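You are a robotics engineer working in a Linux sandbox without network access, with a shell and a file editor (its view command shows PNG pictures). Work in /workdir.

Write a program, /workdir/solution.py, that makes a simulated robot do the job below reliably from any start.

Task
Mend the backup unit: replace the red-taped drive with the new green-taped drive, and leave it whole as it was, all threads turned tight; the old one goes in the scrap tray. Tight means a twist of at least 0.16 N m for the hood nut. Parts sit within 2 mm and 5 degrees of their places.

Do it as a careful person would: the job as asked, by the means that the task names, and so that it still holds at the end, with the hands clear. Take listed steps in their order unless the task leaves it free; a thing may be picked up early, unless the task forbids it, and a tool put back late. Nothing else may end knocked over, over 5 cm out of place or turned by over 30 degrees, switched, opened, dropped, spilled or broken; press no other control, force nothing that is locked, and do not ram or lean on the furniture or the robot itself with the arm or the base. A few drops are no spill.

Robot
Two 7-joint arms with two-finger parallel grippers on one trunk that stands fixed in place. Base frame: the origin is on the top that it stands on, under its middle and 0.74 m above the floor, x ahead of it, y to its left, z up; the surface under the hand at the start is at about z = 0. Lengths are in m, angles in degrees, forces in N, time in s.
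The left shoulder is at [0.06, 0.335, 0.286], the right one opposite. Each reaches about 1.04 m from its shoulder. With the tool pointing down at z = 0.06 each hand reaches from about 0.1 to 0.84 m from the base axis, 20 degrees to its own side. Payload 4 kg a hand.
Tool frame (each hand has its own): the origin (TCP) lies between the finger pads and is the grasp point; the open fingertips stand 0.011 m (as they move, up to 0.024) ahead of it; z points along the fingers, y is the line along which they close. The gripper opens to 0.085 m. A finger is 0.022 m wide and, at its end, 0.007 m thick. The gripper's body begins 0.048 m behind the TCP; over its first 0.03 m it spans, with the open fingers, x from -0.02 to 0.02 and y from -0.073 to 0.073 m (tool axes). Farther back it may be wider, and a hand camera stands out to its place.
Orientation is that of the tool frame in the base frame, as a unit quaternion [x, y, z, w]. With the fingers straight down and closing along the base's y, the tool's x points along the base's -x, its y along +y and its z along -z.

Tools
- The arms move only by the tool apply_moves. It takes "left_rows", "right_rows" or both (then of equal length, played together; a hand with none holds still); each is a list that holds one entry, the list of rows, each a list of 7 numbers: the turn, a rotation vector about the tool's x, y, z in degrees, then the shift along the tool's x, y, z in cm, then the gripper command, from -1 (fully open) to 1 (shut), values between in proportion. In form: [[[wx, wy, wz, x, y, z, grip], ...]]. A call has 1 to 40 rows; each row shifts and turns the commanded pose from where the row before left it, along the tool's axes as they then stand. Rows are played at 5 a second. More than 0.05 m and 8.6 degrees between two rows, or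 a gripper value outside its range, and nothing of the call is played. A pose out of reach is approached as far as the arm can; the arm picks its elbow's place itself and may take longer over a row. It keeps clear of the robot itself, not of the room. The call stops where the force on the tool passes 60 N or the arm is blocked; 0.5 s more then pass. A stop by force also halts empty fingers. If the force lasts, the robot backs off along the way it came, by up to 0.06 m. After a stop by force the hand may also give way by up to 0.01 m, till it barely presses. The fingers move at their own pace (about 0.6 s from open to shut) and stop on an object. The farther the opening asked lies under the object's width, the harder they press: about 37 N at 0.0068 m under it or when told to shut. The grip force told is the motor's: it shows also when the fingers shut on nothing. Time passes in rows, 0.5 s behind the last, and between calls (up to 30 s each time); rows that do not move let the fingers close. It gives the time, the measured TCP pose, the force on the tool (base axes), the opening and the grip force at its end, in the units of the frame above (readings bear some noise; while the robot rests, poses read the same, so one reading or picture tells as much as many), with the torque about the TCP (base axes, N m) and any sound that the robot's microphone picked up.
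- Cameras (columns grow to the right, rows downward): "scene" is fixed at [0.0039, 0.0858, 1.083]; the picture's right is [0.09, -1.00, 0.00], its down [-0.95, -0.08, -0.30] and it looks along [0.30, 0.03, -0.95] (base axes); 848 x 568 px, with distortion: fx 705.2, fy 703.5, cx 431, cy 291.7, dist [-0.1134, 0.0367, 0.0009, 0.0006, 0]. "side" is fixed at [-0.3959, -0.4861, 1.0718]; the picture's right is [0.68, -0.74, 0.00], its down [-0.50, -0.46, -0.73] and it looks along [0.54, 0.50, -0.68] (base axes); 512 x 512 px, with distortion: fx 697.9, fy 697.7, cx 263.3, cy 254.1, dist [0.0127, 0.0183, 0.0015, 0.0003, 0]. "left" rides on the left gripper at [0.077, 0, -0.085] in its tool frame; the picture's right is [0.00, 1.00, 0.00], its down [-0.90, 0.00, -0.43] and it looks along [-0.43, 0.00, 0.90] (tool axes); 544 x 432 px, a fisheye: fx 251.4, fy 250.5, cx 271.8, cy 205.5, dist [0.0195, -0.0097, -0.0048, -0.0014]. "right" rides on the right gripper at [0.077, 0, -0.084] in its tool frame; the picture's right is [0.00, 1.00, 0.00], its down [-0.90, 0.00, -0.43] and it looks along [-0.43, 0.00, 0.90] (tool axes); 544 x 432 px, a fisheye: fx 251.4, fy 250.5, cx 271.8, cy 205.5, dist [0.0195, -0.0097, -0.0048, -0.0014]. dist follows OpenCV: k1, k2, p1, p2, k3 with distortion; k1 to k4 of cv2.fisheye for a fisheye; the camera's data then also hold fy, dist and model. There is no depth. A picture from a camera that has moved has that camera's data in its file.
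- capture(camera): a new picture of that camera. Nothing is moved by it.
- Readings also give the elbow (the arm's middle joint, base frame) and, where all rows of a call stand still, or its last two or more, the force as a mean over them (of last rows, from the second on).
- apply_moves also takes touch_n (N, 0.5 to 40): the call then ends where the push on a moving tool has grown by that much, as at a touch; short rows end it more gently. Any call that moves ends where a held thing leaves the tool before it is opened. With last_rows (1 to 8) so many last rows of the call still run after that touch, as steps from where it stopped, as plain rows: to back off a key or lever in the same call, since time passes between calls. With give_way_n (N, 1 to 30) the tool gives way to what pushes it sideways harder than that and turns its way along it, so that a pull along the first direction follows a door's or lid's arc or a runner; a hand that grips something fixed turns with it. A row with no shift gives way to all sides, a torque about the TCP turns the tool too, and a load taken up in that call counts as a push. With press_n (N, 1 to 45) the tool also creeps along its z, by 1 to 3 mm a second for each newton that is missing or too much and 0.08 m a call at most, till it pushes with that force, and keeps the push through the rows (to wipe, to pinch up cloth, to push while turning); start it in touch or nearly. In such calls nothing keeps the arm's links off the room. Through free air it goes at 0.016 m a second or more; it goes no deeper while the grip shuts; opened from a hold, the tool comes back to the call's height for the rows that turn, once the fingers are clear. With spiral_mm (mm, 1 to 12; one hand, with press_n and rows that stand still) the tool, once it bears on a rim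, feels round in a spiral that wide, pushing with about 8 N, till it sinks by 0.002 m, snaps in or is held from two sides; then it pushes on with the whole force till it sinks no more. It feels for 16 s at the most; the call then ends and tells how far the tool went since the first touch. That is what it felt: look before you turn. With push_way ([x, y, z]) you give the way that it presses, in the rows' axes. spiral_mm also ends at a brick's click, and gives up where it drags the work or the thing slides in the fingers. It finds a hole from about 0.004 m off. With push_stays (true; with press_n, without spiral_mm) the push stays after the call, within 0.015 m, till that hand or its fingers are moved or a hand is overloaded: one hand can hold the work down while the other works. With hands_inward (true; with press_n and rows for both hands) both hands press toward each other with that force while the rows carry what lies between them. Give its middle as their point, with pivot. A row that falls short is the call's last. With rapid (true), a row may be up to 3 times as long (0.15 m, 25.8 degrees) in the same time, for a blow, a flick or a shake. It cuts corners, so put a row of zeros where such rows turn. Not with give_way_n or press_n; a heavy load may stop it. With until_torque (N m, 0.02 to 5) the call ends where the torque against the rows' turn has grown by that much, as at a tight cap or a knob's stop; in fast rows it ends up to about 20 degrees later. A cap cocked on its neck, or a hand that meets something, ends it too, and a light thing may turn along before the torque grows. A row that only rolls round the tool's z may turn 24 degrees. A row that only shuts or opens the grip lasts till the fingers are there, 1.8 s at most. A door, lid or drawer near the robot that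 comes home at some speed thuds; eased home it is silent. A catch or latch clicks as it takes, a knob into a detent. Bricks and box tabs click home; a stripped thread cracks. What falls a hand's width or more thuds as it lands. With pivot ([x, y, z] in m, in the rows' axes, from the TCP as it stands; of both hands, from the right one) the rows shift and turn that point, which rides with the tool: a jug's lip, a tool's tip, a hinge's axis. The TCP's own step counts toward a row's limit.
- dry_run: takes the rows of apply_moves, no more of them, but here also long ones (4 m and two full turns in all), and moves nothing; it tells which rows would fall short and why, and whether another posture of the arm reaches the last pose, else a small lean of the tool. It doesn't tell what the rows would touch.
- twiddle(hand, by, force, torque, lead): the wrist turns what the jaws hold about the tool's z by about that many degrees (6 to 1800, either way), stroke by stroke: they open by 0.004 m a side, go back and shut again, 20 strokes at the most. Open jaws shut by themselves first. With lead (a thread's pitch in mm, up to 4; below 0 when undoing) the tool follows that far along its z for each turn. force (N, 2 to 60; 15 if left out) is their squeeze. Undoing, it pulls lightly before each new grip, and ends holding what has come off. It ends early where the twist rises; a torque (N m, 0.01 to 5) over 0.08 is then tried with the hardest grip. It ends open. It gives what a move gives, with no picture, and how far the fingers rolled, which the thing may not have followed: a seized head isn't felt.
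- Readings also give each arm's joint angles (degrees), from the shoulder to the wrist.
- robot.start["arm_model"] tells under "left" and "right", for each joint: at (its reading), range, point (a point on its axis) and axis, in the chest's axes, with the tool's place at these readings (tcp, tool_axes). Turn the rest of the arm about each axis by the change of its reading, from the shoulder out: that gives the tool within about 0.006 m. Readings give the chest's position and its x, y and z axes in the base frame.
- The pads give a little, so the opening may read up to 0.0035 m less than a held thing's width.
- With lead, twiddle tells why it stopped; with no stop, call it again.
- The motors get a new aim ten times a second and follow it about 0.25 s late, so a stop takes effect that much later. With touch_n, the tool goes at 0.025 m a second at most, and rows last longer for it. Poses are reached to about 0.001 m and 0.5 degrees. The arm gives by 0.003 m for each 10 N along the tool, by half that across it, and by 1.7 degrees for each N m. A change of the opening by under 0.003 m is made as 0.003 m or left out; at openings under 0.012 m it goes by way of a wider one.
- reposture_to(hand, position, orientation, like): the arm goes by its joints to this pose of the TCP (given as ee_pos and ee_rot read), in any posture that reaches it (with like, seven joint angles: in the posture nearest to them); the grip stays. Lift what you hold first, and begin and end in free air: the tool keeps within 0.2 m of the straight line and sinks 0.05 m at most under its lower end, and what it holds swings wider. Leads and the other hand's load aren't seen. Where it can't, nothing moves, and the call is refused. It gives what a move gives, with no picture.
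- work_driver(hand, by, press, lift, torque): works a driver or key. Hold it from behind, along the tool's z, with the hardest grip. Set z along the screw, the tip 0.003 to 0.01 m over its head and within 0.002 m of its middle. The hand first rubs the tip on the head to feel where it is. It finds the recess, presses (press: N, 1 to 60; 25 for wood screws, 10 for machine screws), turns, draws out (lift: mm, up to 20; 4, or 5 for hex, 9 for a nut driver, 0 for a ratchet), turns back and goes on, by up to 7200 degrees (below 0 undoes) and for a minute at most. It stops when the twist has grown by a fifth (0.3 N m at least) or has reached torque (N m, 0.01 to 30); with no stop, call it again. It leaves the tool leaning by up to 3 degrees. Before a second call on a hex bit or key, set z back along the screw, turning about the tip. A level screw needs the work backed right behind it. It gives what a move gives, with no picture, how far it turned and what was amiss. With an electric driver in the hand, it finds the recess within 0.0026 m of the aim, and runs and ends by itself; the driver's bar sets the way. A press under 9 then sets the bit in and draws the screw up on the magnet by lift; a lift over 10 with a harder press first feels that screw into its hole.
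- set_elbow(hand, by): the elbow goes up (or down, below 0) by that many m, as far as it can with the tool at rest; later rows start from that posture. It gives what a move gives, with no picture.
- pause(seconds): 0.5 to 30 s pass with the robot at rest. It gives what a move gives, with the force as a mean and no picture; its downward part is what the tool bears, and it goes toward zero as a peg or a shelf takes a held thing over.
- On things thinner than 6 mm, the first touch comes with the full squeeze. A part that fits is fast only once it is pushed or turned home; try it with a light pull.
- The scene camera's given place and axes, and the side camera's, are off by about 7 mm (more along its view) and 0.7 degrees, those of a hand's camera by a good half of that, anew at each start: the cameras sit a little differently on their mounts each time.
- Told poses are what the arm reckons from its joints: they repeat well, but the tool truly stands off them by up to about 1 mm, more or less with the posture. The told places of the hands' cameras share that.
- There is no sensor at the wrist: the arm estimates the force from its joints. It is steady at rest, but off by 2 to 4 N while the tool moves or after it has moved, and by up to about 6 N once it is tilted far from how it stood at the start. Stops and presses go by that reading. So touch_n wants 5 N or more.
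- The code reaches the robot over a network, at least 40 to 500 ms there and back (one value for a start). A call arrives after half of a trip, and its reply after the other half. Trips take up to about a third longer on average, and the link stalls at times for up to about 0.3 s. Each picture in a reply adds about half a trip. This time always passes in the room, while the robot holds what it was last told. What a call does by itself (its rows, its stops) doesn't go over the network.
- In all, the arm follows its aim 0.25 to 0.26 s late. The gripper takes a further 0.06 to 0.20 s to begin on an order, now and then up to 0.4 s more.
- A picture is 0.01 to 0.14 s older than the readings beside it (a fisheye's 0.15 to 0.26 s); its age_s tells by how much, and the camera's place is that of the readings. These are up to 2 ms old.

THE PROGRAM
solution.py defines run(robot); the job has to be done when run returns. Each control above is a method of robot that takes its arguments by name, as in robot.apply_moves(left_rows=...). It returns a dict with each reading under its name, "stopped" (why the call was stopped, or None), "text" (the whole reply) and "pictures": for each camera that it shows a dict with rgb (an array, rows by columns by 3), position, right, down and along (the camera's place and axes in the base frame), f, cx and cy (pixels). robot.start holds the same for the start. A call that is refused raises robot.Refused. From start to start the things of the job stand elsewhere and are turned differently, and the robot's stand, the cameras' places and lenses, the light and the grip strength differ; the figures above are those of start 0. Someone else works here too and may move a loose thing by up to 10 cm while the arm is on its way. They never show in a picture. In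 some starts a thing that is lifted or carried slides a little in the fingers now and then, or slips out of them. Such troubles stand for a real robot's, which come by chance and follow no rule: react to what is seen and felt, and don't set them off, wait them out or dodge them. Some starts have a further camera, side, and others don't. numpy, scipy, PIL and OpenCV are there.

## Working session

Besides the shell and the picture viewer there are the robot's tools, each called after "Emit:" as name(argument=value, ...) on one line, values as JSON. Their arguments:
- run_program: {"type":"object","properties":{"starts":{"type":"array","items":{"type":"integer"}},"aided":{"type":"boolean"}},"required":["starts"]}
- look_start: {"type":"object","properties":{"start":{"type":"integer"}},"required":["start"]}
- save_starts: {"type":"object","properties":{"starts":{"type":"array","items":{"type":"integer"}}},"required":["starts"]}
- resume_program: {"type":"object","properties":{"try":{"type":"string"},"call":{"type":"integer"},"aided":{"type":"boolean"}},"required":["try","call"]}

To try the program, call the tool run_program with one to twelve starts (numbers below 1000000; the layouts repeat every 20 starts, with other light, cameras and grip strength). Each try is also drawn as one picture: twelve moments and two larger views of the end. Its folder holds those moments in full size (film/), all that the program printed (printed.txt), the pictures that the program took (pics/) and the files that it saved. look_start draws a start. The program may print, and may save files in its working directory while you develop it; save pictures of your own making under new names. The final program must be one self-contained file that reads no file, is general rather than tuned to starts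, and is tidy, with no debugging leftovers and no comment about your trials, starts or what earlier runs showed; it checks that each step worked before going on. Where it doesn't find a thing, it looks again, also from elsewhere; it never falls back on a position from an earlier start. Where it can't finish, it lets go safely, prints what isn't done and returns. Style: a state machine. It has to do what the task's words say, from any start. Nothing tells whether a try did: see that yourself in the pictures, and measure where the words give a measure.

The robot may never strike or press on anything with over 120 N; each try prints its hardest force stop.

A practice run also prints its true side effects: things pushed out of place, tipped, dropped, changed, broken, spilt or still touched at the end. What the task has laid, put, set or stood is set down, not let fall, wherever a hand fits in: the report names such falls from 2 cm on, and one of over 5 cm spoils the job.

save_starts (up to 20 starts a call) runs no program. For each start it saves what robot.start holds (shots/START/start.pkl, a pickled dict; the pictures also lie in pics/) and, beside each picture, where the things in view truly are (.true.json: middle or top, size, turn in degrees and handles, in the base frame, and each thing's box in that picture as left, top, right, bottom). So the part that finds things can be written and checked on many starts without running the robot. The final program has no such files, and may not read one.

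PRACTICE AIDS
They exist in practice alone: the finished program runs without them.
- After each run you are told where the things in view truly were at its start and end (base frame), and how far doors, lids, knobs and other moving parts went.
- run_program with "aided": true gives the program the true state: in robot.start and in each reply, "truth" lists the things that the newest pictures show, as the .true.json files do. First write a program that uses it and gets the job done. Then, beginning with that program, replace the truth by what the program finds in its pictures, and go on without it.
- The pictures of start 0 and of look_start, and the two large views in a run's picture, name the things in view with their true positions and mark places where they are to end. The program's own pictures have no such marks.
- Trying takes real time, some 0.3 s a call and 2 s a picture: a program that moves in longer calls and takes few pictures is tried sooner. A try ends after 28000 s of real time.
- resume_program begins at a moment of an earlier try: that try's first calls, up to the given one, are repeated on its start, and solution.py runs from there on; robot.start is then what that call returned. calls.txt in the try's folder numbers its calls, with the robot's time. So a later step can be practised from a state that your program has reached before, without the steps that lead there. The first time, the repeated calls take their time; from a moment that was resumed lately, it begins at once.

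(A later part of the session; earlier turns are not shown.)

```bash
cd /workdir && wc -l src/*.py && cat src/a_geometry.py src/b_models.py
```

```text
  198 src/a_geometry.py
  193 src/b_models.py
  353 src/c_vision.py
  144 src/d_arm.py
  423 src/e_bench.py
  412 src/f_job.py
 1723 total
"""Mend the backup unit: swap the red-taped drive for the green-taped one.

One arm does the work, guided by its hand camera. Every part is a small model of
painted faces and boxes: the faces are fitted to pictures to get the part's pose,
the boxes keep grasps and paths clear. A state machine takes the unit apart and
puts it together; each state looks first, so it can be entered again after a mishap.

Poses are 4 x 4 matrices in metres. A part's frame has its origin under the middle
of its foot, z up, and y along the line on which the fingers close on it.
"""
import itertools
from enum import Enum, auto

import cv2
import numpy as np
from scipy.optimize import least_squares
from scipy.spatial.transform import Rotation

MM = 0.001
UP = np.array([0.0, 0.0, 1.0])

BOARD_TOP = 8 * MM
STUD_X = 66 * MM
STUD_TOP = 145 * MM
BAY_FLOOR = 20 * MM
BAR_SEAT = 120 * MM
HOOD_SEAT = 86 * MM
NUT_SEAT = 133 * MM
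NUT_HEIGHT = 16 * MM
DRIVE_LENGTH = 100 * MM
TRAY_FLOOR = 4 * MM


class Mishap(Exception):
    """A step did not work, so its state has to look again and try anew."""


# ---------------------------------------------------------------- poses and boxes

def shift(x=0.0, y=0.0, z=0.0):
    pose = np.eye(4)
    pose[:3, 3] = x, y, z
    return pose


def turn(axis, degrees):
    pose = np.eye(4)
    pose[:3, :3] = Rotation.from_euler(axis, degrees, degrees=True).as_matrix()
    return pose


def upright(x, y, z, degrees):
    return shift(x, y, z) @ turn('z', degrees)


def raised(pose, by):
    return shift(z=by) @ pose


def nudges(steps):
    """Poses from rows of (shift, rotation vector in radians)."""
    steps = np.asarray(steps, float)
    poses = np.zeros(steps.shape[:-1] + (4, 4))
    poses[..., :3, :3] = Rotation.from_rotvec(steps[..., 3:]).as_matrix()
    poses[..., :3, 3] = steps[..., :3]
    poses[..., 3, 3] = 1.0
    return poses


def step_of(pose):
    return np.r_[pose[:3, 3], Rotation.from_matrix(pose[:3, :3]).as_rotvec()]


def spread(x, y, z, about_x, about_y, about_z):
    """How far a pose may be off, from millimetres and degrees; x is toward the camera's side, z up."""
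    return np.r_[np.array([x, y, z]) * MM, np.radians([about_x, about_y, about_z])] + 1e-6


def inverse(pose):
    return np.linalg.inv(pose)


def rotated(pose, vectors):
    return vectors @ np.swapaxes(pose[..., :3, :3], -1, -2)


def placed(pose, points):
    return rotated(pose, points) + pose[..., None, :3, 3]


def normalised(vectors):
    return vectors / (np.linalg.norm(vectors, axis=-1, keepdims=True) + 1e-12)


def heading(pose):
    return np.degrees(np.arctan2(pose[1, 0], pose[0, 0]))


def facing(tool):
    """The heading of the camera side of a tool that points down or at a slant."""
    return np.degrees(np.arctan2(tool[0, 1], -tool[1, 1]))


def lean(pose):
    """Degrees between a frame's z and straight up."""
    return np.degrees(np.arccos(np.clip(pose[2, 2], -1, 1)))


def wrapped(degrees, middle=0.0):
    return (degrees - middle + 180) % 360 - 180 + middle


def apart(a, b):
    """Level distance between two poses."""
    return np.linalg.norm(a[:2, 3] - b[:2, 3])


FINGERS_DOWN = turn('x', 180)


class Boxes:
    """A set of oriented boxes."""

    def __init__(self, frames, halves):
        self.frames = np.reshape(frames, (-1, 4, 4))
        self.halves = np.reshape(halves, (-1, 3))

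    @classmethod
    def of(cls, *spans):
        """Boxes from (x0, x1, y0, y1, z0, z1) in millimetres."""
        spans = np.reshape(spans, (-1, 3, 2)) * MM
        return cls([shift(*middle) for middle in spans.mean(2)], np.abs(np.diff(spans)) / 2)

    def __add__(self, other):
        return Boxes(np.r_[self.frames, other.frames], np.r_[self.halves, other.halves])

    def at(self, pose):
        return Boxes(pose @ self.frames, self.halves)

    def corners(self):
        signs = np.array(list(itertools.product((-1, 1), repeat=3)))
        return placed(self.frames, signs * self.halves[:, None]).reshape(-1, 3)

    def bottom(self):
        return self.corners()[:, 2].min()

    def covers(self, points):
        """Whether each point lies over or under one of the boxes, which have to stand upright."""
        local = placed(np.linalg.inv(self.frames), points)
        return (np.abs(local[..., :2]) < self.halves[:, None, :2]).all(-1).any(0)

    def gap(self, other):
        """A lower bound of the distance to another set; below zero where they overlap."""
        if not len(other.halves):
            return np.inf
        mine, theirs = np.broadcast_arrays(np.swapaxes(self.frames[:, None, :3, :3], -1, -2),
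                                           np.swapaxes(other.frames[None, :, :3, :3], -1, -2))
        across = np.cross(mine[:, :, :, None], theirs[:, :, None]).reshape(*mine.shape[:2], 9, 3)
        axes = np.concatenate([mine, theirs, normalised(across)], axis=2)
        between = self.frames[:, None, :3, 3] - other.frames[None, :, :3, 3]
        gaps = np.abs(axes @ between[..., None])
        gaps -= np.abs(axes @ np.swapaxes(mine, -1, -2)) @ self.halves[:, None, :, None]
        gaps -= np.abs(axes @ np.swapaxes(theirs, -1, -2)) @ other.halves[None, :, :, None]
        gaps[np.linalg.norm(axes, axis=-1) < 0.5] = -np.inf
        return gaps.max(axis=(2, 3)).min()

    def depth(self, origin, rays):
        """Distance along each ray to the first box that it meets."""
        nearest = np.full(rays.shape[:-1], np.inf, np.float32)
        for frame, half in zip(self.frames, self.halves):
            start = (origin - frame[:3, 3]) @ frame[:3, :3]
            slope = rays @ frame[:3, :3] + 1e-9
            a, b = (-half - start) / slope, (half - start) / slope
            enter, leave = np.minimum(a, b).max(-1), np.maximum(a, b).min(-1)
            nearest = np.where((enter < leave) & (enter > 0), np.minimum(nearest, enter), nearest)
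        return nearest


NOTHING = Boxes([], [])


def fingertip(opening):
    """How far the fingertips stand ahead of the TCP."""
    return np.interp(opening / MM, [22, 40, 70, 85], [23.8, 22.3, 16, 11]) * MM


def hand_boxes(opening):
    """Fingers, linkage, body, wrist and camera in the tool frame."""
    side, tip = opening / MM / 2, fingertip(opening) / MM
    spans = [(-20, 20, -73, 73, -78, -48), (-38, 38, -60, 60, -140, -78),
             (-47, 47, -47, 47, -330, -140), (40, 100, -22, 22, -120, -72)]
    for sign in (-1, 1):
        spans += [(-11, 11, sign * side, sign * (side + 7.5), tip - 38, tip),
                  (-12, 12, sign * side, sign * (side + 16), tip - 46, tip - 19),
                  (-19, 19, sign * (side - 8), sign * (side + 31), -50, tip - 44)]
    return Boxes.of(*spans)


# ---------------------------------------------------------------- models of the parts

class Face:
    """A flat painted patch: points inside it, and points on its outline with their way out."""

    def __init__(self, paint, middle, normal, area, inside, rim, outward, weight, key, sharp):
        self.paint, self.middle, self.normal = paint, np.array(middle, float), np.array(normal, float)
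        self.area, self.inside, self.rim, self.outward = area, inside, rim, outward
        self.weight, self.key, self.sharp = weight, key, sharp

    @classmethod
    def rectangle(cls, paint, span, side, weight=1.0, key=False, sharp=True, corner=2.0):
        """span is (x0, x1, y0, y1, z0, z1) in millimetres, flat along one axis."""
        span = np.reshape(span, (3, 2)) * MM
        middle, half = span.mean(1), np.abs(np.diff(span))[:, 0] / 2
        flat = int(np.argmin(half))
        a, b = [axis for axis in range(3) if axis != flat]
        axes = np.eye(3)

        def cells(length, step):
            count = int(np.clip(round(2 * length / step), 2, 12))
            return ((np.arange(count) + 0.5) / count * 2 - 1) * length

        step = np.sqrt(half[a] * half[b]) / 2.5
        inside = [middle + i * axes[a] + j * axes[b]
                  for i in cells(half[a], step) for j in cells(half[b], step)]
        rim, outward = [], []
        for (along, across), sign in itertools.product(((a, b), (b, a)), (-1, 1)):
            for i in cells(max(half[along] - corner * MM, MM), 2 * MM):
                rim.append(middle + i * axes[along] + sign * half[across] * axes[across])
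                outward.append(sign * axes[across])
        return cls(paint, middle, side * axes[flat], 4 * half[a] * half[b], np.array(inside),
                   np.array(rim), np.array(outward), weight, key, sharp)

    @classmethod
    def disc(cls, paint, x, z, radius, side, weight=1.0, key=False, count=32):
        middle, radius = np.array([x, 0, z]) * MM, radius * MM
        angles = np.linspace(0, 2 * np.pi, count, endpoint=False)
        outward = np.c_[np.cos(angles), np.sin(angles), np.zeros(count)]
        inside = middle + radius * np.r_[0.5 * outward[::4], 0.8 * outward[1::2]]
        return cls(paint, middle, side * UP, np.pi * radius ** 2, inside,
                   middle + radius * outward, outward, weight, key, True)

    @classmethod
    def hole(cls, x, z, radius, side):
        """The edge of a hole, seen from the face around it."""
        face = cls.disc('dark', x, z, radius, side, weight=0.0, count=16)
        face.inside = face.rim + 2.5 * MM * face.outward
        face.outward = -face.outward
        return face

    def at(self, pose):
        return Face(self.paint, placed(pose, self.middle[None])[0], rotated(pose, self.normal),
                    self.area, placed(pose, self.inside), placed(pose, self.rim),
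                    rotated(pose, self.outward), self.weight, self.key, self.sharp)


class Model:
    """What a part looks like, the room it takes, and the ways in which it can rest."""

    def __init__(self, faces, boxes, rests=(np.eye(4),), twins=(np.eye(4),)):
        self.faces, self.boxes, self.rests, self.twins = faces, boxes, rests, twins
        corners = boxes.corners()
        self.middle = (corners.min(0) + corners.max(0)) / 2
        points, normals, paints, weights = [], [], [], []
        for face in faces:
            groups = [(face.inside, face.weight * face.area)] if face.weight else []
            if face.key:
                around = (face.rim + 3 * MM * face.outward)[::2]
                groups.append((around, -0.5 * face.weight * face.area))
            for group, weight in groups:
                points += list(group)
                normals += [face.normal] * len(group)
                paints += [PAINTS.index(face.paint)] * len(group)
                weights += [weight / len(group)] * len(group)
        self.points, self.normals = np.array(points), np.array(normals)
        self.paints, self.weights = np.array(paints), np.array(weights)

    def middle_at(self, pose):
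        return placed(pose, self.middle[None])[..., 0, :]

    def resting(self, rest, degrees, level):
        """The pose in which the part rests at a level, with its middle over the origin."""
        pose = turn('z', degrees) @ rest
        return shift(*-self.middle_at(pose)[:2], level - self.boxes.at(pose).bottom()) @ pose


PAINTS = ('teal', 'green', 'red', 'orange', 'brass', 'dull brass', 'white', 'dark')


def flipped(height):
    return shift(z=height) @ turn('x', 180)


def drive_model(tape):
    rectangle = Face.rectangle
    faces = [rectangle(tape, (-4.7, 4.7, 14, 34, 100, 100), 1, 6, key=True),
             rectangle(tape, (-4.7, 4.7, -34, -14, 100, 100), 1, 6, key=True),
             rectangle('dark', (-4, 4, -13, 13, 100, 100), 1, 2, sharp=False),
             rectangle('green', (5, 5, -30, 30, 9, 51.5), 1, 1, key=True),
             rectangle('dark', (5, 5, -34, 34, 53, 100), 1, 0.4),
             rectangle(tape, (-5, -5, -27, 27, 78, 92), -1, 2, key=True),
             rectangle('white', (-5, -5, -33, 33, 6, 76), -1, 0.6, sharp=False)]
    label = rectangle('white', (-5, -5, -34, 34, 5, 99), -1, 0.0, corner=5)
    return Model(faces + [label], Boxes.of((-5, 5, -35, 35, 0, 100)),
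                 rests=(np.eye(4), turn('y', 90), turn('y', -90), turn('x', 90), turn('x', -90)))


def nut_model():
    wall = Face.rectangle('dull brass', (11, 11, -4.5, 4.5, 0, 16), 1, 0.5, sharp=False)
    wall.inside = wall.inside[::5]
    faces = [Face.disc('brass', 0, 16, 12, 1, key=True), Face.disc('brass', 0, 0, 12, -1, key=True)]
    for z, side in ((16, 1), (0, -1)):
        faces.append(Face.hole(0, z, 2.5, side))
    faces += [wall.at(turn('z', angle)) for angle in range(0, 360, 45)]
    return Model(faces, Boxes.of((-11.3, 11.3, -11.3, 11.3, 0, 16)),
                 rests=(np.eye(4), turn('y', 90)), twins=[turn('z', angle) @ side for angle in range(0, 180, 30)
                                                          for side in (np.eye(4), flipped(NUT_HEIGHT))])


def hood_model():
    rectangle = Face.rectangle
    faces = [rectangle('white', (-30, 30, -8, 8, 72, 72), 1, 5, key=True),
             rectangle('dark', (-78, 78, -46, 46, 47, 47), 1, 0.4),
             Face.hole(66, 47, 3, 1), Face.hole(-66, 47, 3, 1)]
    for sign in (-1, 1):
        faces += [rectangle('dark', (-78, 78, sign * 46, sign * 46, 0, 47), sign, 0.3, sharp=False),
                  rectangle('dark', (sign * 78, sign * 78, -46, 46, 0, 47), sign, 0.3, sharp=False)]
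    return Model(faces, Boxes.of((-78, 78, -46, 46, 0, 47), (-30, 30, -8, 8, 47, 74)),
                 rests=(np.eye(4), turn('x', 90)), twins=(np.eye(4), turn('z', 180)))


def bar_model():
    faces = []
    for z, sign in ((10, 1), (0, -1)):
        faces += [Face.rectangle('orange', (-73, 73, -12, 12, z, z), sign, key=True, corner=4),
                  Face.rectangle('orange', (-73, 73, sign * 12, sign * 12, 0, 10), sign, 0.7, sharp=False),
                  Face.hole(66, z, 3.2, sign), Face.hole(-66, z, 3.2, sign)]
    twins = [a @ b for a in (np.eye(4), flipped(10 * MM)) for b in (np.eye(4), turn('z', 180))]
    return Model(faces, Boxes.of((-73, 73, -12, 12, 0, 10)), rests=(np.eye(4), turn('x', 90)), twins=twins)


def tray_model():
    opening = Face.rectangle('red', (-80, 80, -62.5, 62.5, 35, 35), 1, key=True, corner=14)
    boxes = Boxes.of((-80, 80, -62.5, 62.5, 0, 4), (-80, 80, 59, 62.5, 0, 35), (-80, 80, -62.5, -59, 0, 35),
                     (76.5, 80, -62.5, 62.5, 0, 35), (-80, -76.5, -62.5, 62.5, 0, 35))
    return Model([opening], boxes, twins=(np.eye(4), turn('z', 180)))


def rim_model():
    strips = []
    for sign in (-1, 1):
        strips += [(-75, 75, sign * 43.5, sign * 46, 86, 86), (sign * 75.5, sign * 78, -43, 43, 86, 86)]
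    return Model([Face.rectangle('white', strip, 1, key=True) for strip in strips], CASE)


HOLDER = Boxes.of((-14, 14, -44, 44, 0, 38))
CASE = Boxes.of((-78, 78, -46, 46, 0, 86), (-87, 87, -55, 55, 0, 24),
                (62, 70, -4, 4, 86, 145), (-70, -62, -4, 4, 86, 145))
DRIVE_ROW = Boxes.of((-50, 50, -35, 35, 86, 120))
OLD_DRIVE, NEW_DRIVE = drive_model('red'), drive_model('green')
NUT, HOOD, BAR, TRAY, RIM = nut_model(), hood_model(), bar_model(), tray_model(), rim_model()
NUT_TOP = Model(NUT.faces[:1], NUT.boxes)
CLOSED_UNIT = Model([face.at(shift(z=HOOD_SEAT)) for face in HOOD.faces[:2]]
                    + [Face.disc('brass', x, 149, 12, 1, 8, key=True) for x in (-66, 66)], CASE)


class Grip:
    """A way to hold a part, from millimetres and degrees in its frame.

    The fingertips reach (x, z) with the hand leaning by pitch; across turns all that about z.
    """

    def __init__(self, x, z, pitch, width, opening, across=0):
        self.width, self.opening = width * MM, opening * MM
        self.from_top = pitch == across == 0
        self.tool = (turn('z', across) @ shift(x * MM, 0, z * MM) @ turn('y', pitch)
                     @ FINGERS_DOWN @ shift(z=-fingertip(self.width)))


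SIDES = (1, -1)
NUT_GRIPS = ([Grip(0, 2.7, 0, 22, 36)]
             + [Grip(-2 * side, 9.5, 45 * side, 22, 36) for side in SIDES]
             + [Grip(-8 * side, 8, 90 * side, 22, 36) for side in SIDES])
HOOD_GRIPS = [Grip(0, 51, 0, 16, 40)] + [Grip(2 * side, 58, 45 * side, 59, 80, across=90) for side in SIDES]
BAR_GRIPS = [Grip(x, 1.8, 0, 24, 42) for x in (0, 25, -25)]
DRIVE_GRIPS = ([Grip(0, 71, 0, 70, 85)]
               + [Grip(4.2 * side, z, pitch * side, 70, 85) for z, pitch in ((66, 45), (82, 45), (34, 135))
                  for side in SIDES]
               + [Grip(-3.5 * side, z, 90 * side, 70, 85) for z in (50, 30, 70) for side in SIDES]
               + [Grip(12 * side, 68, 45 * side, 10, 30, across=90) for side in SIDES])
```

```bash
cd /workdir && cat src/c_vision.py src/d_arm.py
```

```text
# ---------------------------------------------------------------- vision

BOARD_COLOUR = np.array([103.0, 165.0, 172.0])


def ramp(values, zero, one):
    return np.clip((values - zero) / (one - zero), 0, 1)


def paint_maps(rgb):
    """How much each pixel looks like each of PAINTS, with the board as the colour reference."""
    image = rgb.astype(np.float32)
    hue, saturation, value = cv2.split(cv2.cvtColor(image / 255, cv2.COLOR_RGB2HSV))
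    board = (np.abs(hue - 178) < 22) & (saturation > 0.25) & (value > 0.25)
    if board.mean() > 0.01:
        image *= (BOARD_COLOUR / np.median(image[board], axis=0)).astype(np.float32)
    hue, saturation, value = cv2.split(cv2.cvtColor(image / 255, cv2.COLOR_RGB2HSV))

    def tint(middle, width, least):
        near = ramp(np.abs(wrapped(hue - middle)), width + 5, width - 5)
        return near * ramp(saturation, least - 0.07, least + 0.07) * ramp(value, 0.08, 0.14)

    pale = ramp(saturation, 0.25, 0.15)
    yellow = tint(45, 24, 0.25)
    maps = {'teal': tint(183, 15, 0.22) * ramp(value, 0.25, 0.35),
            'green': tint(130, 28, 0.22),
            'red': tint(0, 15, 0.4),
            'orange': tint(40, 18, 0.3),
            'brass': np.maximum.reduce([tint(48, 28, 0.12) * ramp(value, 0.3, 0.45),
                                        yellow * ramp(value, 0.16, 0.26), pale * ramp(value, 0.85, 0.95)]),
            'dull brass': yellow,
            'white': pale * ramp(value, 0.42, 0.55),
            'dark': ramp(value, 0.48, 0.4) * np.maximum(pale, ramp(value, 0.2, 0.13))}
    return np.dstack([maps[name] for name in PAINTS]).astype(np.float32)


def told_camera(picture):
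    frame = shift(*picture['position'])
    frame[:3, :3] = Rotation.from_matrix(np.c_[picture['right'], picture['down'], picture['along']]).as_matrix()
    return frame


class View:
    """One picture with its camera, which sits at mount in the frame that carries it."""

    def __init__(self, picture, carrier, mount):
        self.picture, self.carrier, self.frame = picture, carrier, carrier @ mount
        self.rgb = picture['rgb'].astype(np.float32)
        self.paints = paint_maps(picture['rgb'])
        self.focal = np.array([picture['f'], picture.get('fy', picture['f'])])
        self.centre = np.array([picture['cx'], picture['cy']])
        self.size = np.array(self.rgb.shape[1::-1])
        self.depth = None

    @property
    def origin(self):
        return self.frame[:3, 3]

    def bend(self, angle):
        """Distance from the picture's centre, in focal lengths, of a ray at this angle."""
        k = self.picture.get('dist', np.zeros(5))
        if self.picture.get('model') == 'fisheye':
            square = angle * angle
            return angle * (1 + square * (k[0] + square * (k[1] + square * (k[2] + square * k[3]))))
        radius = np.tan(np.minimum(angle, 0.9))
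        return radius * (1 + radius ** 2 * (k[0] + radius ** 2 * k[1]))

    def project(self, points):
        local = (points - self.origin) @ self.frame[:3, :3]
        radius = np.hypot(local[..., 0], local[..., 1]) + 1e-12
        scale = self.bend(np.minimum(np.arctan2(radius, local[..., 2]), 1.5)) / radius
        return local[..., :2] * scale[..., None] * self.focal + self.centre

    def rays(self, pixels):
        offset = (pixels - self.centre) / self.focal
        radius = np.linalg.norm(offset, axis=-1, keepdims=True) + 1e-12
        angles = np.linspace(0, 1.5, 300)
        angle = np.interp(radius, self.bend(angles), angles)
        return np.concatenate([offset / radius * np.sin(angle), np.cos(angle)], -1) @ self.frame[:3, :3].T

    def mask(self, boxes):
        """From now on, take what lies behind these boxes as hidden."""
        pixels = np.dstack(np.meshgrid(np.arange(0, self.size[0], 3), np.arange(0, self.size[1], 3))) + 1.0
        depth = boxes.depth(self.origin, self.rays(pixels))
        depth[np.linalg.norm((pixels - self.centre) / self.focal, axis=-1) > 1.05] = 0
        self.depth = depth

    def lookup(self, points):
        """Each point's pixel as (row, column), and whether the camera can see it."""
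        pixels = np.rint(self.project(points)).astype(int)
        seen = ((pixels > 1) & (pixels < self.size - 2)).all(-1)
        column, row = np.moveaxis(np.clip(pixels, 0, self.size - 1), -1, 0)
        if self.depth is not None:
            seen &= np.linalg.norm(points - self.origin, axis=-1) < self.depth[row // 3, column // 3] + 6 * MM
        return row, column, seen

    def bare(self, points):
        """Whether each point is in sight, and whether the teal board shows there."""
        row, column, seen = self.lookup(points)
        return seen, seen & (self.paints[row, column, PAINTS.index('teal')] > 0.5)

    def colours(self, pixels):
        return cv2.remap(self.rgb, pixels.astype(np.float32), None, cv2.INTER_LINEAR)

    def blobs(self, paint, most=40):
        """Rays to the middles of the largest patches of a paint."""
        region = (self.paints[..., PAINTS.index(paint)] > 0.5).astype(np.uint8)
        region = cv2.morphologyEx(region, cv2.MORPH_OPEN, np.ones((2, 2)))
        _, _, stats, middles = cv2.connectedComponentsWithStats(region)
        order = 1 + np.argsort(-stats[1:, cv2.CC_STAT_AREA])[:most]
        return self.rays(middles[order[stats[order, cv2.CC_STAT_AREA] >= 12]])


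def evidence(model, poses, views):
    """For each pose: the painted area that agrees less that which doesn't, and the area in sight."""
    points, normals = placed(poses, model.points), rotated(poses, model.normals)
    score, in_sight = 0.0, 0.0
    for view in views:
        row, column, seen = view.lookup(points)
        squarely = np.maximum((normals * normalised(view.origin - points)).sum(-1), 0) * seen
        paint = view.paints[row, column, model.paints]
        score += (squarely * model.weights * np.where(model.weights > 0, 2 * paint - 1, 2 * paint)).sum(-1)
        in_sight += (squarely * np.maximum(model.weights, 0)).sum(-1)
    return score, in_sight


def pivot_of(model, pose, views):
    """The frame in which a part's pose is varied: at its middle, turned like the hand."""
    return upright(*model.middle_at(pose), facing(views[0].carrier))


def climb(model, pose, views, width, rounds=9, tries=120):
    """Improve a pose's evidence by ever narrower random steps."""
    random = np.random.default_rng(0)
    pivot = pivot_of(model, pose, views)
    mean, best, best_score = np.zeros(6), pose, -np.inf
    for _ in range(rounds):
        steps = mean + width * np.r_[np.zeros((1, 6)), random.standard_normal((tries, 6))]
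        poses = pivot @ nudges(steps) @ (inverse(pivot) @ pose)
        scores = evidence(model, poses, views)[0]
        scores -= 0.02 * np.abs(scores).max() * np.linalg.norm(steps[:, 3:], axis=1)
        elite = np.argsort(-scores)[:tries // 8]
        mean, width = steps[elite].mean(0), 0.75 * steps[elite].std(0) + 0.15 * width
        if scores[elite[0]] > best_score:
            best, best_score = poses[elite[0]], scores[elite[0]]
    return best


def find_edges(model, pose, view, reach):
    """Look across the model's outlines for the true edges.

    Gives the outline points that were found, their pixels, the directions across the
    edge, and the number of points that were looked for.
    """
    found, wanted = [], 0
    for face in model.faces:
        seen_face = face.at(pose)
        if not face.sharp or seen_face.normal @ normalised(view.origin - seen_face.middle) < 0.22:
            continue
        seen, inner = view.lookup(seen_face.rim)[2], view.lookup(seen_face.inside)[2]
        if seen.sum() < 3 or inner.sum() < 3:
            continue
        rim, outward = seen_face.rim[seen], seen_face.outward[seen]
        pixels = view.project(rim)
        along = view.project(rim + 0.1 * MM * np.cross(seen_face.normal, outward)) - pixels
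        across = normalised(along[:, ::-1] * [1, -1])
        across *= np.sign((across * (view.project(rim + 0.1 * MM * outward) - pixels)).sum(1))[:, None]
        span = max(2.0, reach * view.focal[0] / np.linalg.norm(view.origin - seen_face.middle))
        offsets = np.arange(-span - 2, span + 2.01, 0.25)
        own = np.median(view.colours(view.project(seen_face.inside[inner])[None])[0], axis=0)
        change = np.linalg.norm(view.colours(pixels[:, None] + across[:, None] * offsets[:, None]) - own, axis=2)
        change = cv2.GaussianBlur(change, (9, 1), 2.0)
        rise = change[:, 8:] - change[:, :-8]
        pure = ramp(change[:, :-8] / (change[:, 8:] + 1), 0.95, 0.6)
        merit = np.sqrt(np.maximum(rise, 0)) * pure * np.exp(-0.4 * (offsets[4:-4] / span) ** 2)
        rows, peak = np.arange(len(rim)), np.argmax(merit, axis=1)
        nearby = np.clip(peak[:, None] + np.arange(-4, 5), 0, rise.shape[1] - 1)
        mass = np.maximum(rise[rows[:, None], nearby], 0) ** 4 + 1e-9
        offset = (offsets[4:-4][nearby] * mass).sum(1) / mass.sum(1)
        good = (rise[rows, peak] > 12) & (pure[rows, peak] > 0.3) & (np.abs(offset) < span)
        found.append(np.c_[face.rim[seen], pixels + across * offset[:, None], across][good])
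        wanted += len(rim)
    found = np.concatenate(found) if found else np.zeros((0, 7))
    return found[:, :3], found[:, 3:5], found[:, 5:], wanted


def fit_edges(model, pose, views, width, prior):
    """Fit a pose to the outlines; width says how far it may lie from the prior.

    A seventh unknown takes up how much blur swells or shrinks every face.
    Gives the pose and the share of the outline that lies on an edge.
    """
    pivot = pivot_of(model, prior, views)
    local = inverse(pivot) @ prior
    state, share = np.r_[step_of(inverse(pivot) @ pose @ inverse(local)) / width, 0.0], 0.0
    probes = np.r_[np.zeros((1, 7)), 0.01 * np.eye(7)]
    for reach in (2.5 * MM, 1.5 * MM, MM):
        edges = [find_edges(model, pose, view, reach) for view in views]
        if sum(len(edge[0]) for edge in edges) < 8:
            return pose, 0.0
        for tolerance in (2.0, 1.2, 0.7, 0.6, 0.6):
            states = state + probes
            poses = pivot @ nudges(states[:, :6] * width) @ local
            misses = np.hstack([((view.project(placed(poses, points)) - pixels) * across).sum(-1)
                                for view, (points, pixels, across, _) in zip(views, edges)]) + 0.2 * states[:, 6:]
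            slopes = (misses[1:] - misses[0]) / 0.01
            weighted = slopes * 0.5 / (tolerance ** 2 + misses[0] ** 2)
            state = state - np.linalg.solve(weighted @ slopes.T + np.eye(7), weighted @ misses[0] + state)
        pose = pivot @ nudges(state[:6] * width) @ local
        share = (np.abs(misses[0]) < 0.9).sum() / sum(edge[3] for edge in edges)
    return pose, share


def guesses(model, views, level):
    """Poses in which the model rests at a level with a key face on a patch of its paint."""
    poses = []
    headings = np.array([turn('z', angle) for angle in range(0, 360, 15)])
    keys = [face for face in model.faces if face.key]
    for view, paint in itertools.product(views, {face.paint for face in keys}):
        rays = view.blobs(paint)
        rays = rays[rays[:, 2] < -0.3]
        for face, rest in itertools.product(keys, model.rests):
            if face.paint == paint and rotated(rest, face.normal)[2] > -0.1:
                turned = headings @ rest
                offsets = rotated(turned, face.middle[None])[:, 0]
                height = level - model.boxes.at(rest).bottom() + offsets[0, 2]
                hits = view.origin + rays * ((height - view.origin[2]) / rays[:, 2:])
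                batch = np.tile(turned, (len(hits), 1, 1, 1))
                batch[..., :3, 3] = hits[:, None] - offsets
                poses.append(batch.reshape(-1, 4, 4))
    return np.concatenate(poses)


def best_apart(model, poses, views, count):
    """The best few of many poses, leaving out those that are like a better one."""
    if not len(poses):
        return []
    chunks = np.array_split(poses, len(poses) // 500 + 1)
    scores = np.concatenate([evidence(model, chunk, views)[0] for chunk in chunks])
    middles, chosen = model.middle_at(poses), []
    while len(chosen) < count and scores.max() > -np.inf:
        best = np.argmax(scores)
        chosen.append(poses[best])
        alike = np.abs(poses[:, 2, :3] @ poses[best, 2, :3]) > 0.7
        scores[alike & (np.linalg.norm(middles - middles[best], axis=1) < 25 * MM)] = -np.inf
    return chosen


def refine(model, guess, views, width):
    """Fit a pose near a guess. Gives the pose and its quality, which is 1 at best."""
    fits = []
    for start in (guess, climb(model, guess, views, width)):
        pose, on_edges = fit_edges(model, start, views, width, guess)
        score, in_sight = evidence(model, pose[None], views)
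        fits.append((pose, min(on_edges, 0.5 + 0.5 * score[0] / (in_sight[0] + 1e-9))))
    return fits[1] if fits[1][1] > fits[0][1] + 0.03 else fits[0]


def settled(model, pose, levels):
    """The resting pose that is nearest to a pose, at the nearest of the levels."""
    up = pose[2, :3]
    rests = [twin[:3, :3] @ rest[2, :3] for rest in model.rests for twin in model.twins]
    nearest = rotated(pose, max(rests, key=lambda rest: rest @ up))
    axis = np.cross(nearest, UP)
    middle = shift(*model.middle_at(pose))
    tilt = nudges(np.r_[0, 0, 0, normalised(axis) * np.arccos(np.clip(nearest[2], -1, 1))])
    pose = middle @ tilt @ inverse(middle) @ pose
    return raised(pose, min((level - model.boxes.at(pose).bottom() for level in levels), key=abs))


def calibrated(mount, unit, sightings):
    """The camera's mount and the unit's pose that best explain (view, point on the unit, pixel)s.

    Also gives the mean miss in pixels.
    """
    width = np.r_[spread(4, 4, 10, 0.7, 0.7, 0.7), 0.02, 0.02, 3.0]

    def poses(state):
        step = state * width
        return mount @ nudges(step[:6]), unit @ upright(step[6], step[7], 0, step[8])

    def misses(state):
        trial_mount, trial_unit = poses(state)
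        for view, _, _ in sightings:
            view.frame = view.carrier @ trial_mount
        return np.concatenate([view.project(placed(trial_unit, point))[0] - pixel
                               for view, point, pixel in sightings])

    state = least_squares(lambda state: np.r_[misses(state) / 0.4, state], np.zeros(9), loss='soft_l1').x
    return (*poses(state), np.abs(misses(state)).mean())


def nut_sightings(unit, view):
    """Where the middles of the two nuts on the closed unit lie in a picture."""
    unit, _ = refine(CLOSED_UNIT, unit, [view], spread(4, 4, 5, 0, 0, 2))
    for x in (-STUD_X, STUD_X):
        pose, quality = refine(NUT_TOP, unit @ shift(x, 0, NUT_SEAT), [view], spread(2, 2, 3, 0, 0, 0))
        if quality > 0.7 and view.lookup(NUT_TOP.faces[0].at(pose).rim)[2].all():
            top = np.array([[0, 0, NUT_HEIGHT]])
            yield view, top + [x, 0, NUT_SEAT], view.project(placed(pose, top))[0]


class Board:
    """The teal work board: a map of where it is bare, in the unit's frame.

    A fence along its long edges, leaning out on the far side, stands for whatever is beyond them.
    """

    CELL, CELLS = 4 * MM, 250

    def __init__(self, unit, views):
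        self.unit = unit
        ticks = (np.arange(self.CELLS) - self.CELLS // 2) * self.CELL
        grid = np.dstack(np.meshgrid(ticks, ticks, BOARD_TOP, indexing='ij'))
        bare = np.any([view.bare(placed(unit, grid))[1] for view in views], axis=0)
        bare = cv2.morphologyEx(bare.astype(np.uint8), cv2.MORPH_OPEN, np.ones((3, 3)))
        _, labels, stats, _ = cv2.connectedComponentsWithStats(bare)
        bare = (stats[labels, cv2.CC_STAT_AREA] > 400) & (bare > 0)
        if not bare.any():
            raise Mishap('the work board is not in sight')
        self.room = cv2.distanceTransform(bare.astype(np.uint8), cv2.DIST_L2, 5) * self.CELL
        self.places = placed(unit, grid[::2, ::2][bare[::2, ::2]])
        self.low, self.high = np.percentile(grid[bare][:, :2], [0.5, 99.5], axis=0)
        (x0, y0), (x1, y1) = self.low / MM, self.high / MM
        self.boxes = Boxes.of((x0, x1, y0, y1, 0, BOARD_TOP / MM), (-900, 900, -900, 900, -20, 0)).at(unit)
        far_edge = unit @ shift(y=(y0 - 12) * MM) @ turn('x', 26)
        self.fence = (Boxes.of((x0, x1, -300, 0, -150, 300)).at(far_edge)
                      + Boxes.of((x0, x1, y1 + 60, y1 + 300, 0, 270)).at(unit))

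    def room_at(self, points):
        """How far the board is bare around each point."""
        cells = np.rint(placed(inverse(self.unit), points)[..., :2] / self.CELL).astype(int) + self.CELLS // 2
        return self.room[tuple(np.moveaxis(np.clip(cells, 0, self.CELLS - 1), -1, 0))]

    def overhang(self, points):
        """How far each point lies beyond the board's edge."""
        local = placed(inverse(self.unit), points)[..., :2]
        return np.maximum(np.maximum(self.low - local, local - self.high).max(-1), 0)

    def surrounds(self, points):
        """Whether each point is on the board, or beside it where the hand could still go."""
        local = placed(inverse(self.unit), points)[..., :2]
        return ((local > self.low - [0.2, 0.04]) & (local < self.high + [0.2, 0.12])).all(-1)

    def inward(self, point):
        """The level way from a point to the board's long middle line."""
        across = placed(inverse(self.unit), point[None])[0, 1]
        return self.unit[:3, 1] * np.sign((self.low[1] + self.high[1]) / 2 - across)

    def roomiest(self):
        """The place with most bare board around it that the arm reaches well."""
        places = self.places[np.linalg.norm(self.places[:, :2] - SHOULDERS['right'][:2], axis=1) < 0.55]
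        return places[np.argmax(self.room_at(places))]


# ---------------------------------------------------------------- the arm

FULL_OPENING = 85 * MM
SHOULDERS = {'right': np.array([0.06, -0.335, 0.286]), 'left': np.array([0.06, 0.335, 0.286])}
WRIST = np.array([[0.0, 0.0, -0.31]])
NEAREST, FARTHEST = 0.26, 0.71  # of the wrist from the shoulder
FAST, STEADY, GENTLE = 40 * MM, 5 * MM, 2.5 * MM  # per row
TOUCH = 7.0


def from_shoulder(tool, side='right'):
    return placed(tool, WRIST)[0] - SHOULDERS[side]


def stretch(tool):
    return np.linalg.norm(from_shoulder(tool))


def bearing(tool, side='right'):
    x, y, _ = from_shoulder(tool, side)
    return np.degrees(np.arctan2(y, x))


def in_reach(tool, spare=0.0):
    """A quick test of whether the right arm can take a pose, clear of the left arm's column."""
    return (lean(tool) > 118 and NEAREST + spare < stretch(tool) < FARTHEST - spare
            and abs(wrapped(facing(tool) - bearing(tool))) < 145
            and np.linalg.norm(from_shoulder(tool, 'left')[:2]) > 0.17 + 2 * spare)


def within_reach(tool):
    """The pose, moved level toward or away from the shoulder as far as that takes."""
    way = from_shoulder(tool)
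    span = np.clip(stretch(tool), NEAREST + 0.01, FARTHEST - 0.01)
    level = np.sqrt(max(span ** 2 - way[2] ** 2, 0.01))
    return shift(*way[:2] * (level / np.linalg.norm(way[:2]) - 1)) @ tool


class Arm:
    """One arm with its gripper and camera, moved by poses instead of rows."""

    def __init__(self, robot, side):
        self.robot, self.side = robot, side
        self.read(robot.start)
        self.aim, self.asked_opening = self.pose, FULL_OPENING
        self.told_mount = inverse(self.pose) @ told_camera(robot.start['pictures'][side])
        self.mount = self.told_mount

    def read(self, reply):
        self.reply = reply
        self.pose = shift(*reply[f'{self.side}_ee_pos'])
        self.pose[:3, :3] = Rotation.from_quat(reply[f'{self.side}_ee_rot']).as_matrix()
        self.opening = reply[f'{self.side}_grip_width']
        self.roll = reply[f'{self.side}_joint angles'][-1]

    def order(self, control, **arguments):
        """Use a control that moves the arm by itself. Gives the reason why it stopped."""
        self.read(control(hand=self.side, **arguments))
        self.aim = self.pose
        return self.reply['stopped'] or ''

    def path(self, targets, stride):
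        """Poses through the targets, a row apart, turning the way that the wrist has room for."""
        last, roll = self.aim, self.roll
        for target in targets:
            swing = wrapped(facing(target) - facing(last))
            roll += swing - wrapped(bearing(target, self.side) - bearing(last, self.side))
            if abs(roll) > 190 and abs(swing) > 10:
                swing, roll = swing - np.copysign(360, roll), roll - np.copysign(360, roll)
            tilt = step_of(inverse(last) @ turn('z', -swing) @ target) * [0, 0, 0, 1, 1, 1]
            way = target[:3, 3] - last[:3, 3]
            count = int(max(np.linalg.norm(way) / stride, (abs(swing) + np.degrees(np.linalg.norm(tilt))) / 8)) + 1
            for share in np.arange(1, count + 1) / count:
                pose = turn('z', share * swing) @ last @ nudges(share * tilt)
                pose[:3, 3] = last[:3, 3] + share * way
                yield pose
            last = target

    def rows(self, targets, stride):
        poses = [self.aim, *self.path(targets, stride)]
        steps = [step_of(inverse(before) @ after) for before, after in zip(poses, poses[1:])]
        grip = 1 - 2 * self.asked_opening / FULL_OPENING
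        return [np.r_[np.degrees(step[3:]), 100 * step[:3], grip].tolist() for step in steps]

    def play(self, rows, **options):
        """Gives the reason if the rows were stopped."""
        for first in range(0, len(rows), 40):
            self.read(self.robot.apply_moves(**{f'{self.side}_rows': [rows[first:first + 40]]}, **options))
            if self.reply['stopped']:
                break
        stopped = self.reply['stopped'] or ''
        if stopped or options:
            self.aim = self.pose
        if 'left the tool' in stopped:
            raise Mishap('the part slipped out of the fingers')
        return stopped

    def go(self, *targets, stride=FAST):
        """Move through free air. After contact the commanded pose is not known, so a second try may follow."""
        for way in (targets, targets[-1:]):
            stopped = self.play(self.rows(way, stride))
            miss = step_of(inverse(targets[-1]) @ self.pose)
            if not stopped and np.linalg.norm(miss[:3]) < 5 * MM and np.linalg.norm(miss[3:]) < np.radians(3):
                self.aim = targets[-1] @ nudges(0.4 * miss)
                return
            self.aim = self.pose
            if stopped or np.linalg.norm(miss[:3]) > 15 * MM:
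                break
        raise Mishap(f'the arm did not get there ({stopped or "out of reach"})')

    def settle(self, target):
        """Move to a pose and take out what the joints' friction leaves."""
        self.go(target, stride=2 * STEADY)
        for _ in range(3):
            miss = step_of(inverse(target) @ self.pose)
            if np.linalg.norm(miss[:2]) < 0.35 * MM and np.linalg.norm(miss[3:]) < np.radians(0.35):
                break
            self.go(target)

    def feel(self, target, stride=GENTLE):
        """Move until the tool touches something. Tells whether it did."""
        return bool(self.play(self.rows([target], stride), touch_n=TOUCH))

    def press(self, force, rows, **options):
        self.play(self.rows([self.aim] * rows, FAST), press_n=force, **options)

    def open_to(self, opening):
        self.asked_opening = opening
        self.play(self.rows([self.aim], FAST))

    def can_follow(self, *targets):
        rows = self.rows(targets, 3 * FAST)[:40]
        return 'every row is in reach' in self.robot.dry_run(**{f'{self.side}_rows': [rows]})['text']

    def heard(self, sound):
        return any(line.startswith('heard') and sound in line for line in self.reply['text'].splitlines())

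    def look(self):
        picture = self.robot.capture(camera=self.side)['pictures'][self.side]
        carrier = told_camera(picture) @ inverse(self.told_mount)
        carrier[:3, 3] = self.pose[:3, 3]
        return View(picture, carrier, self.mount)
```

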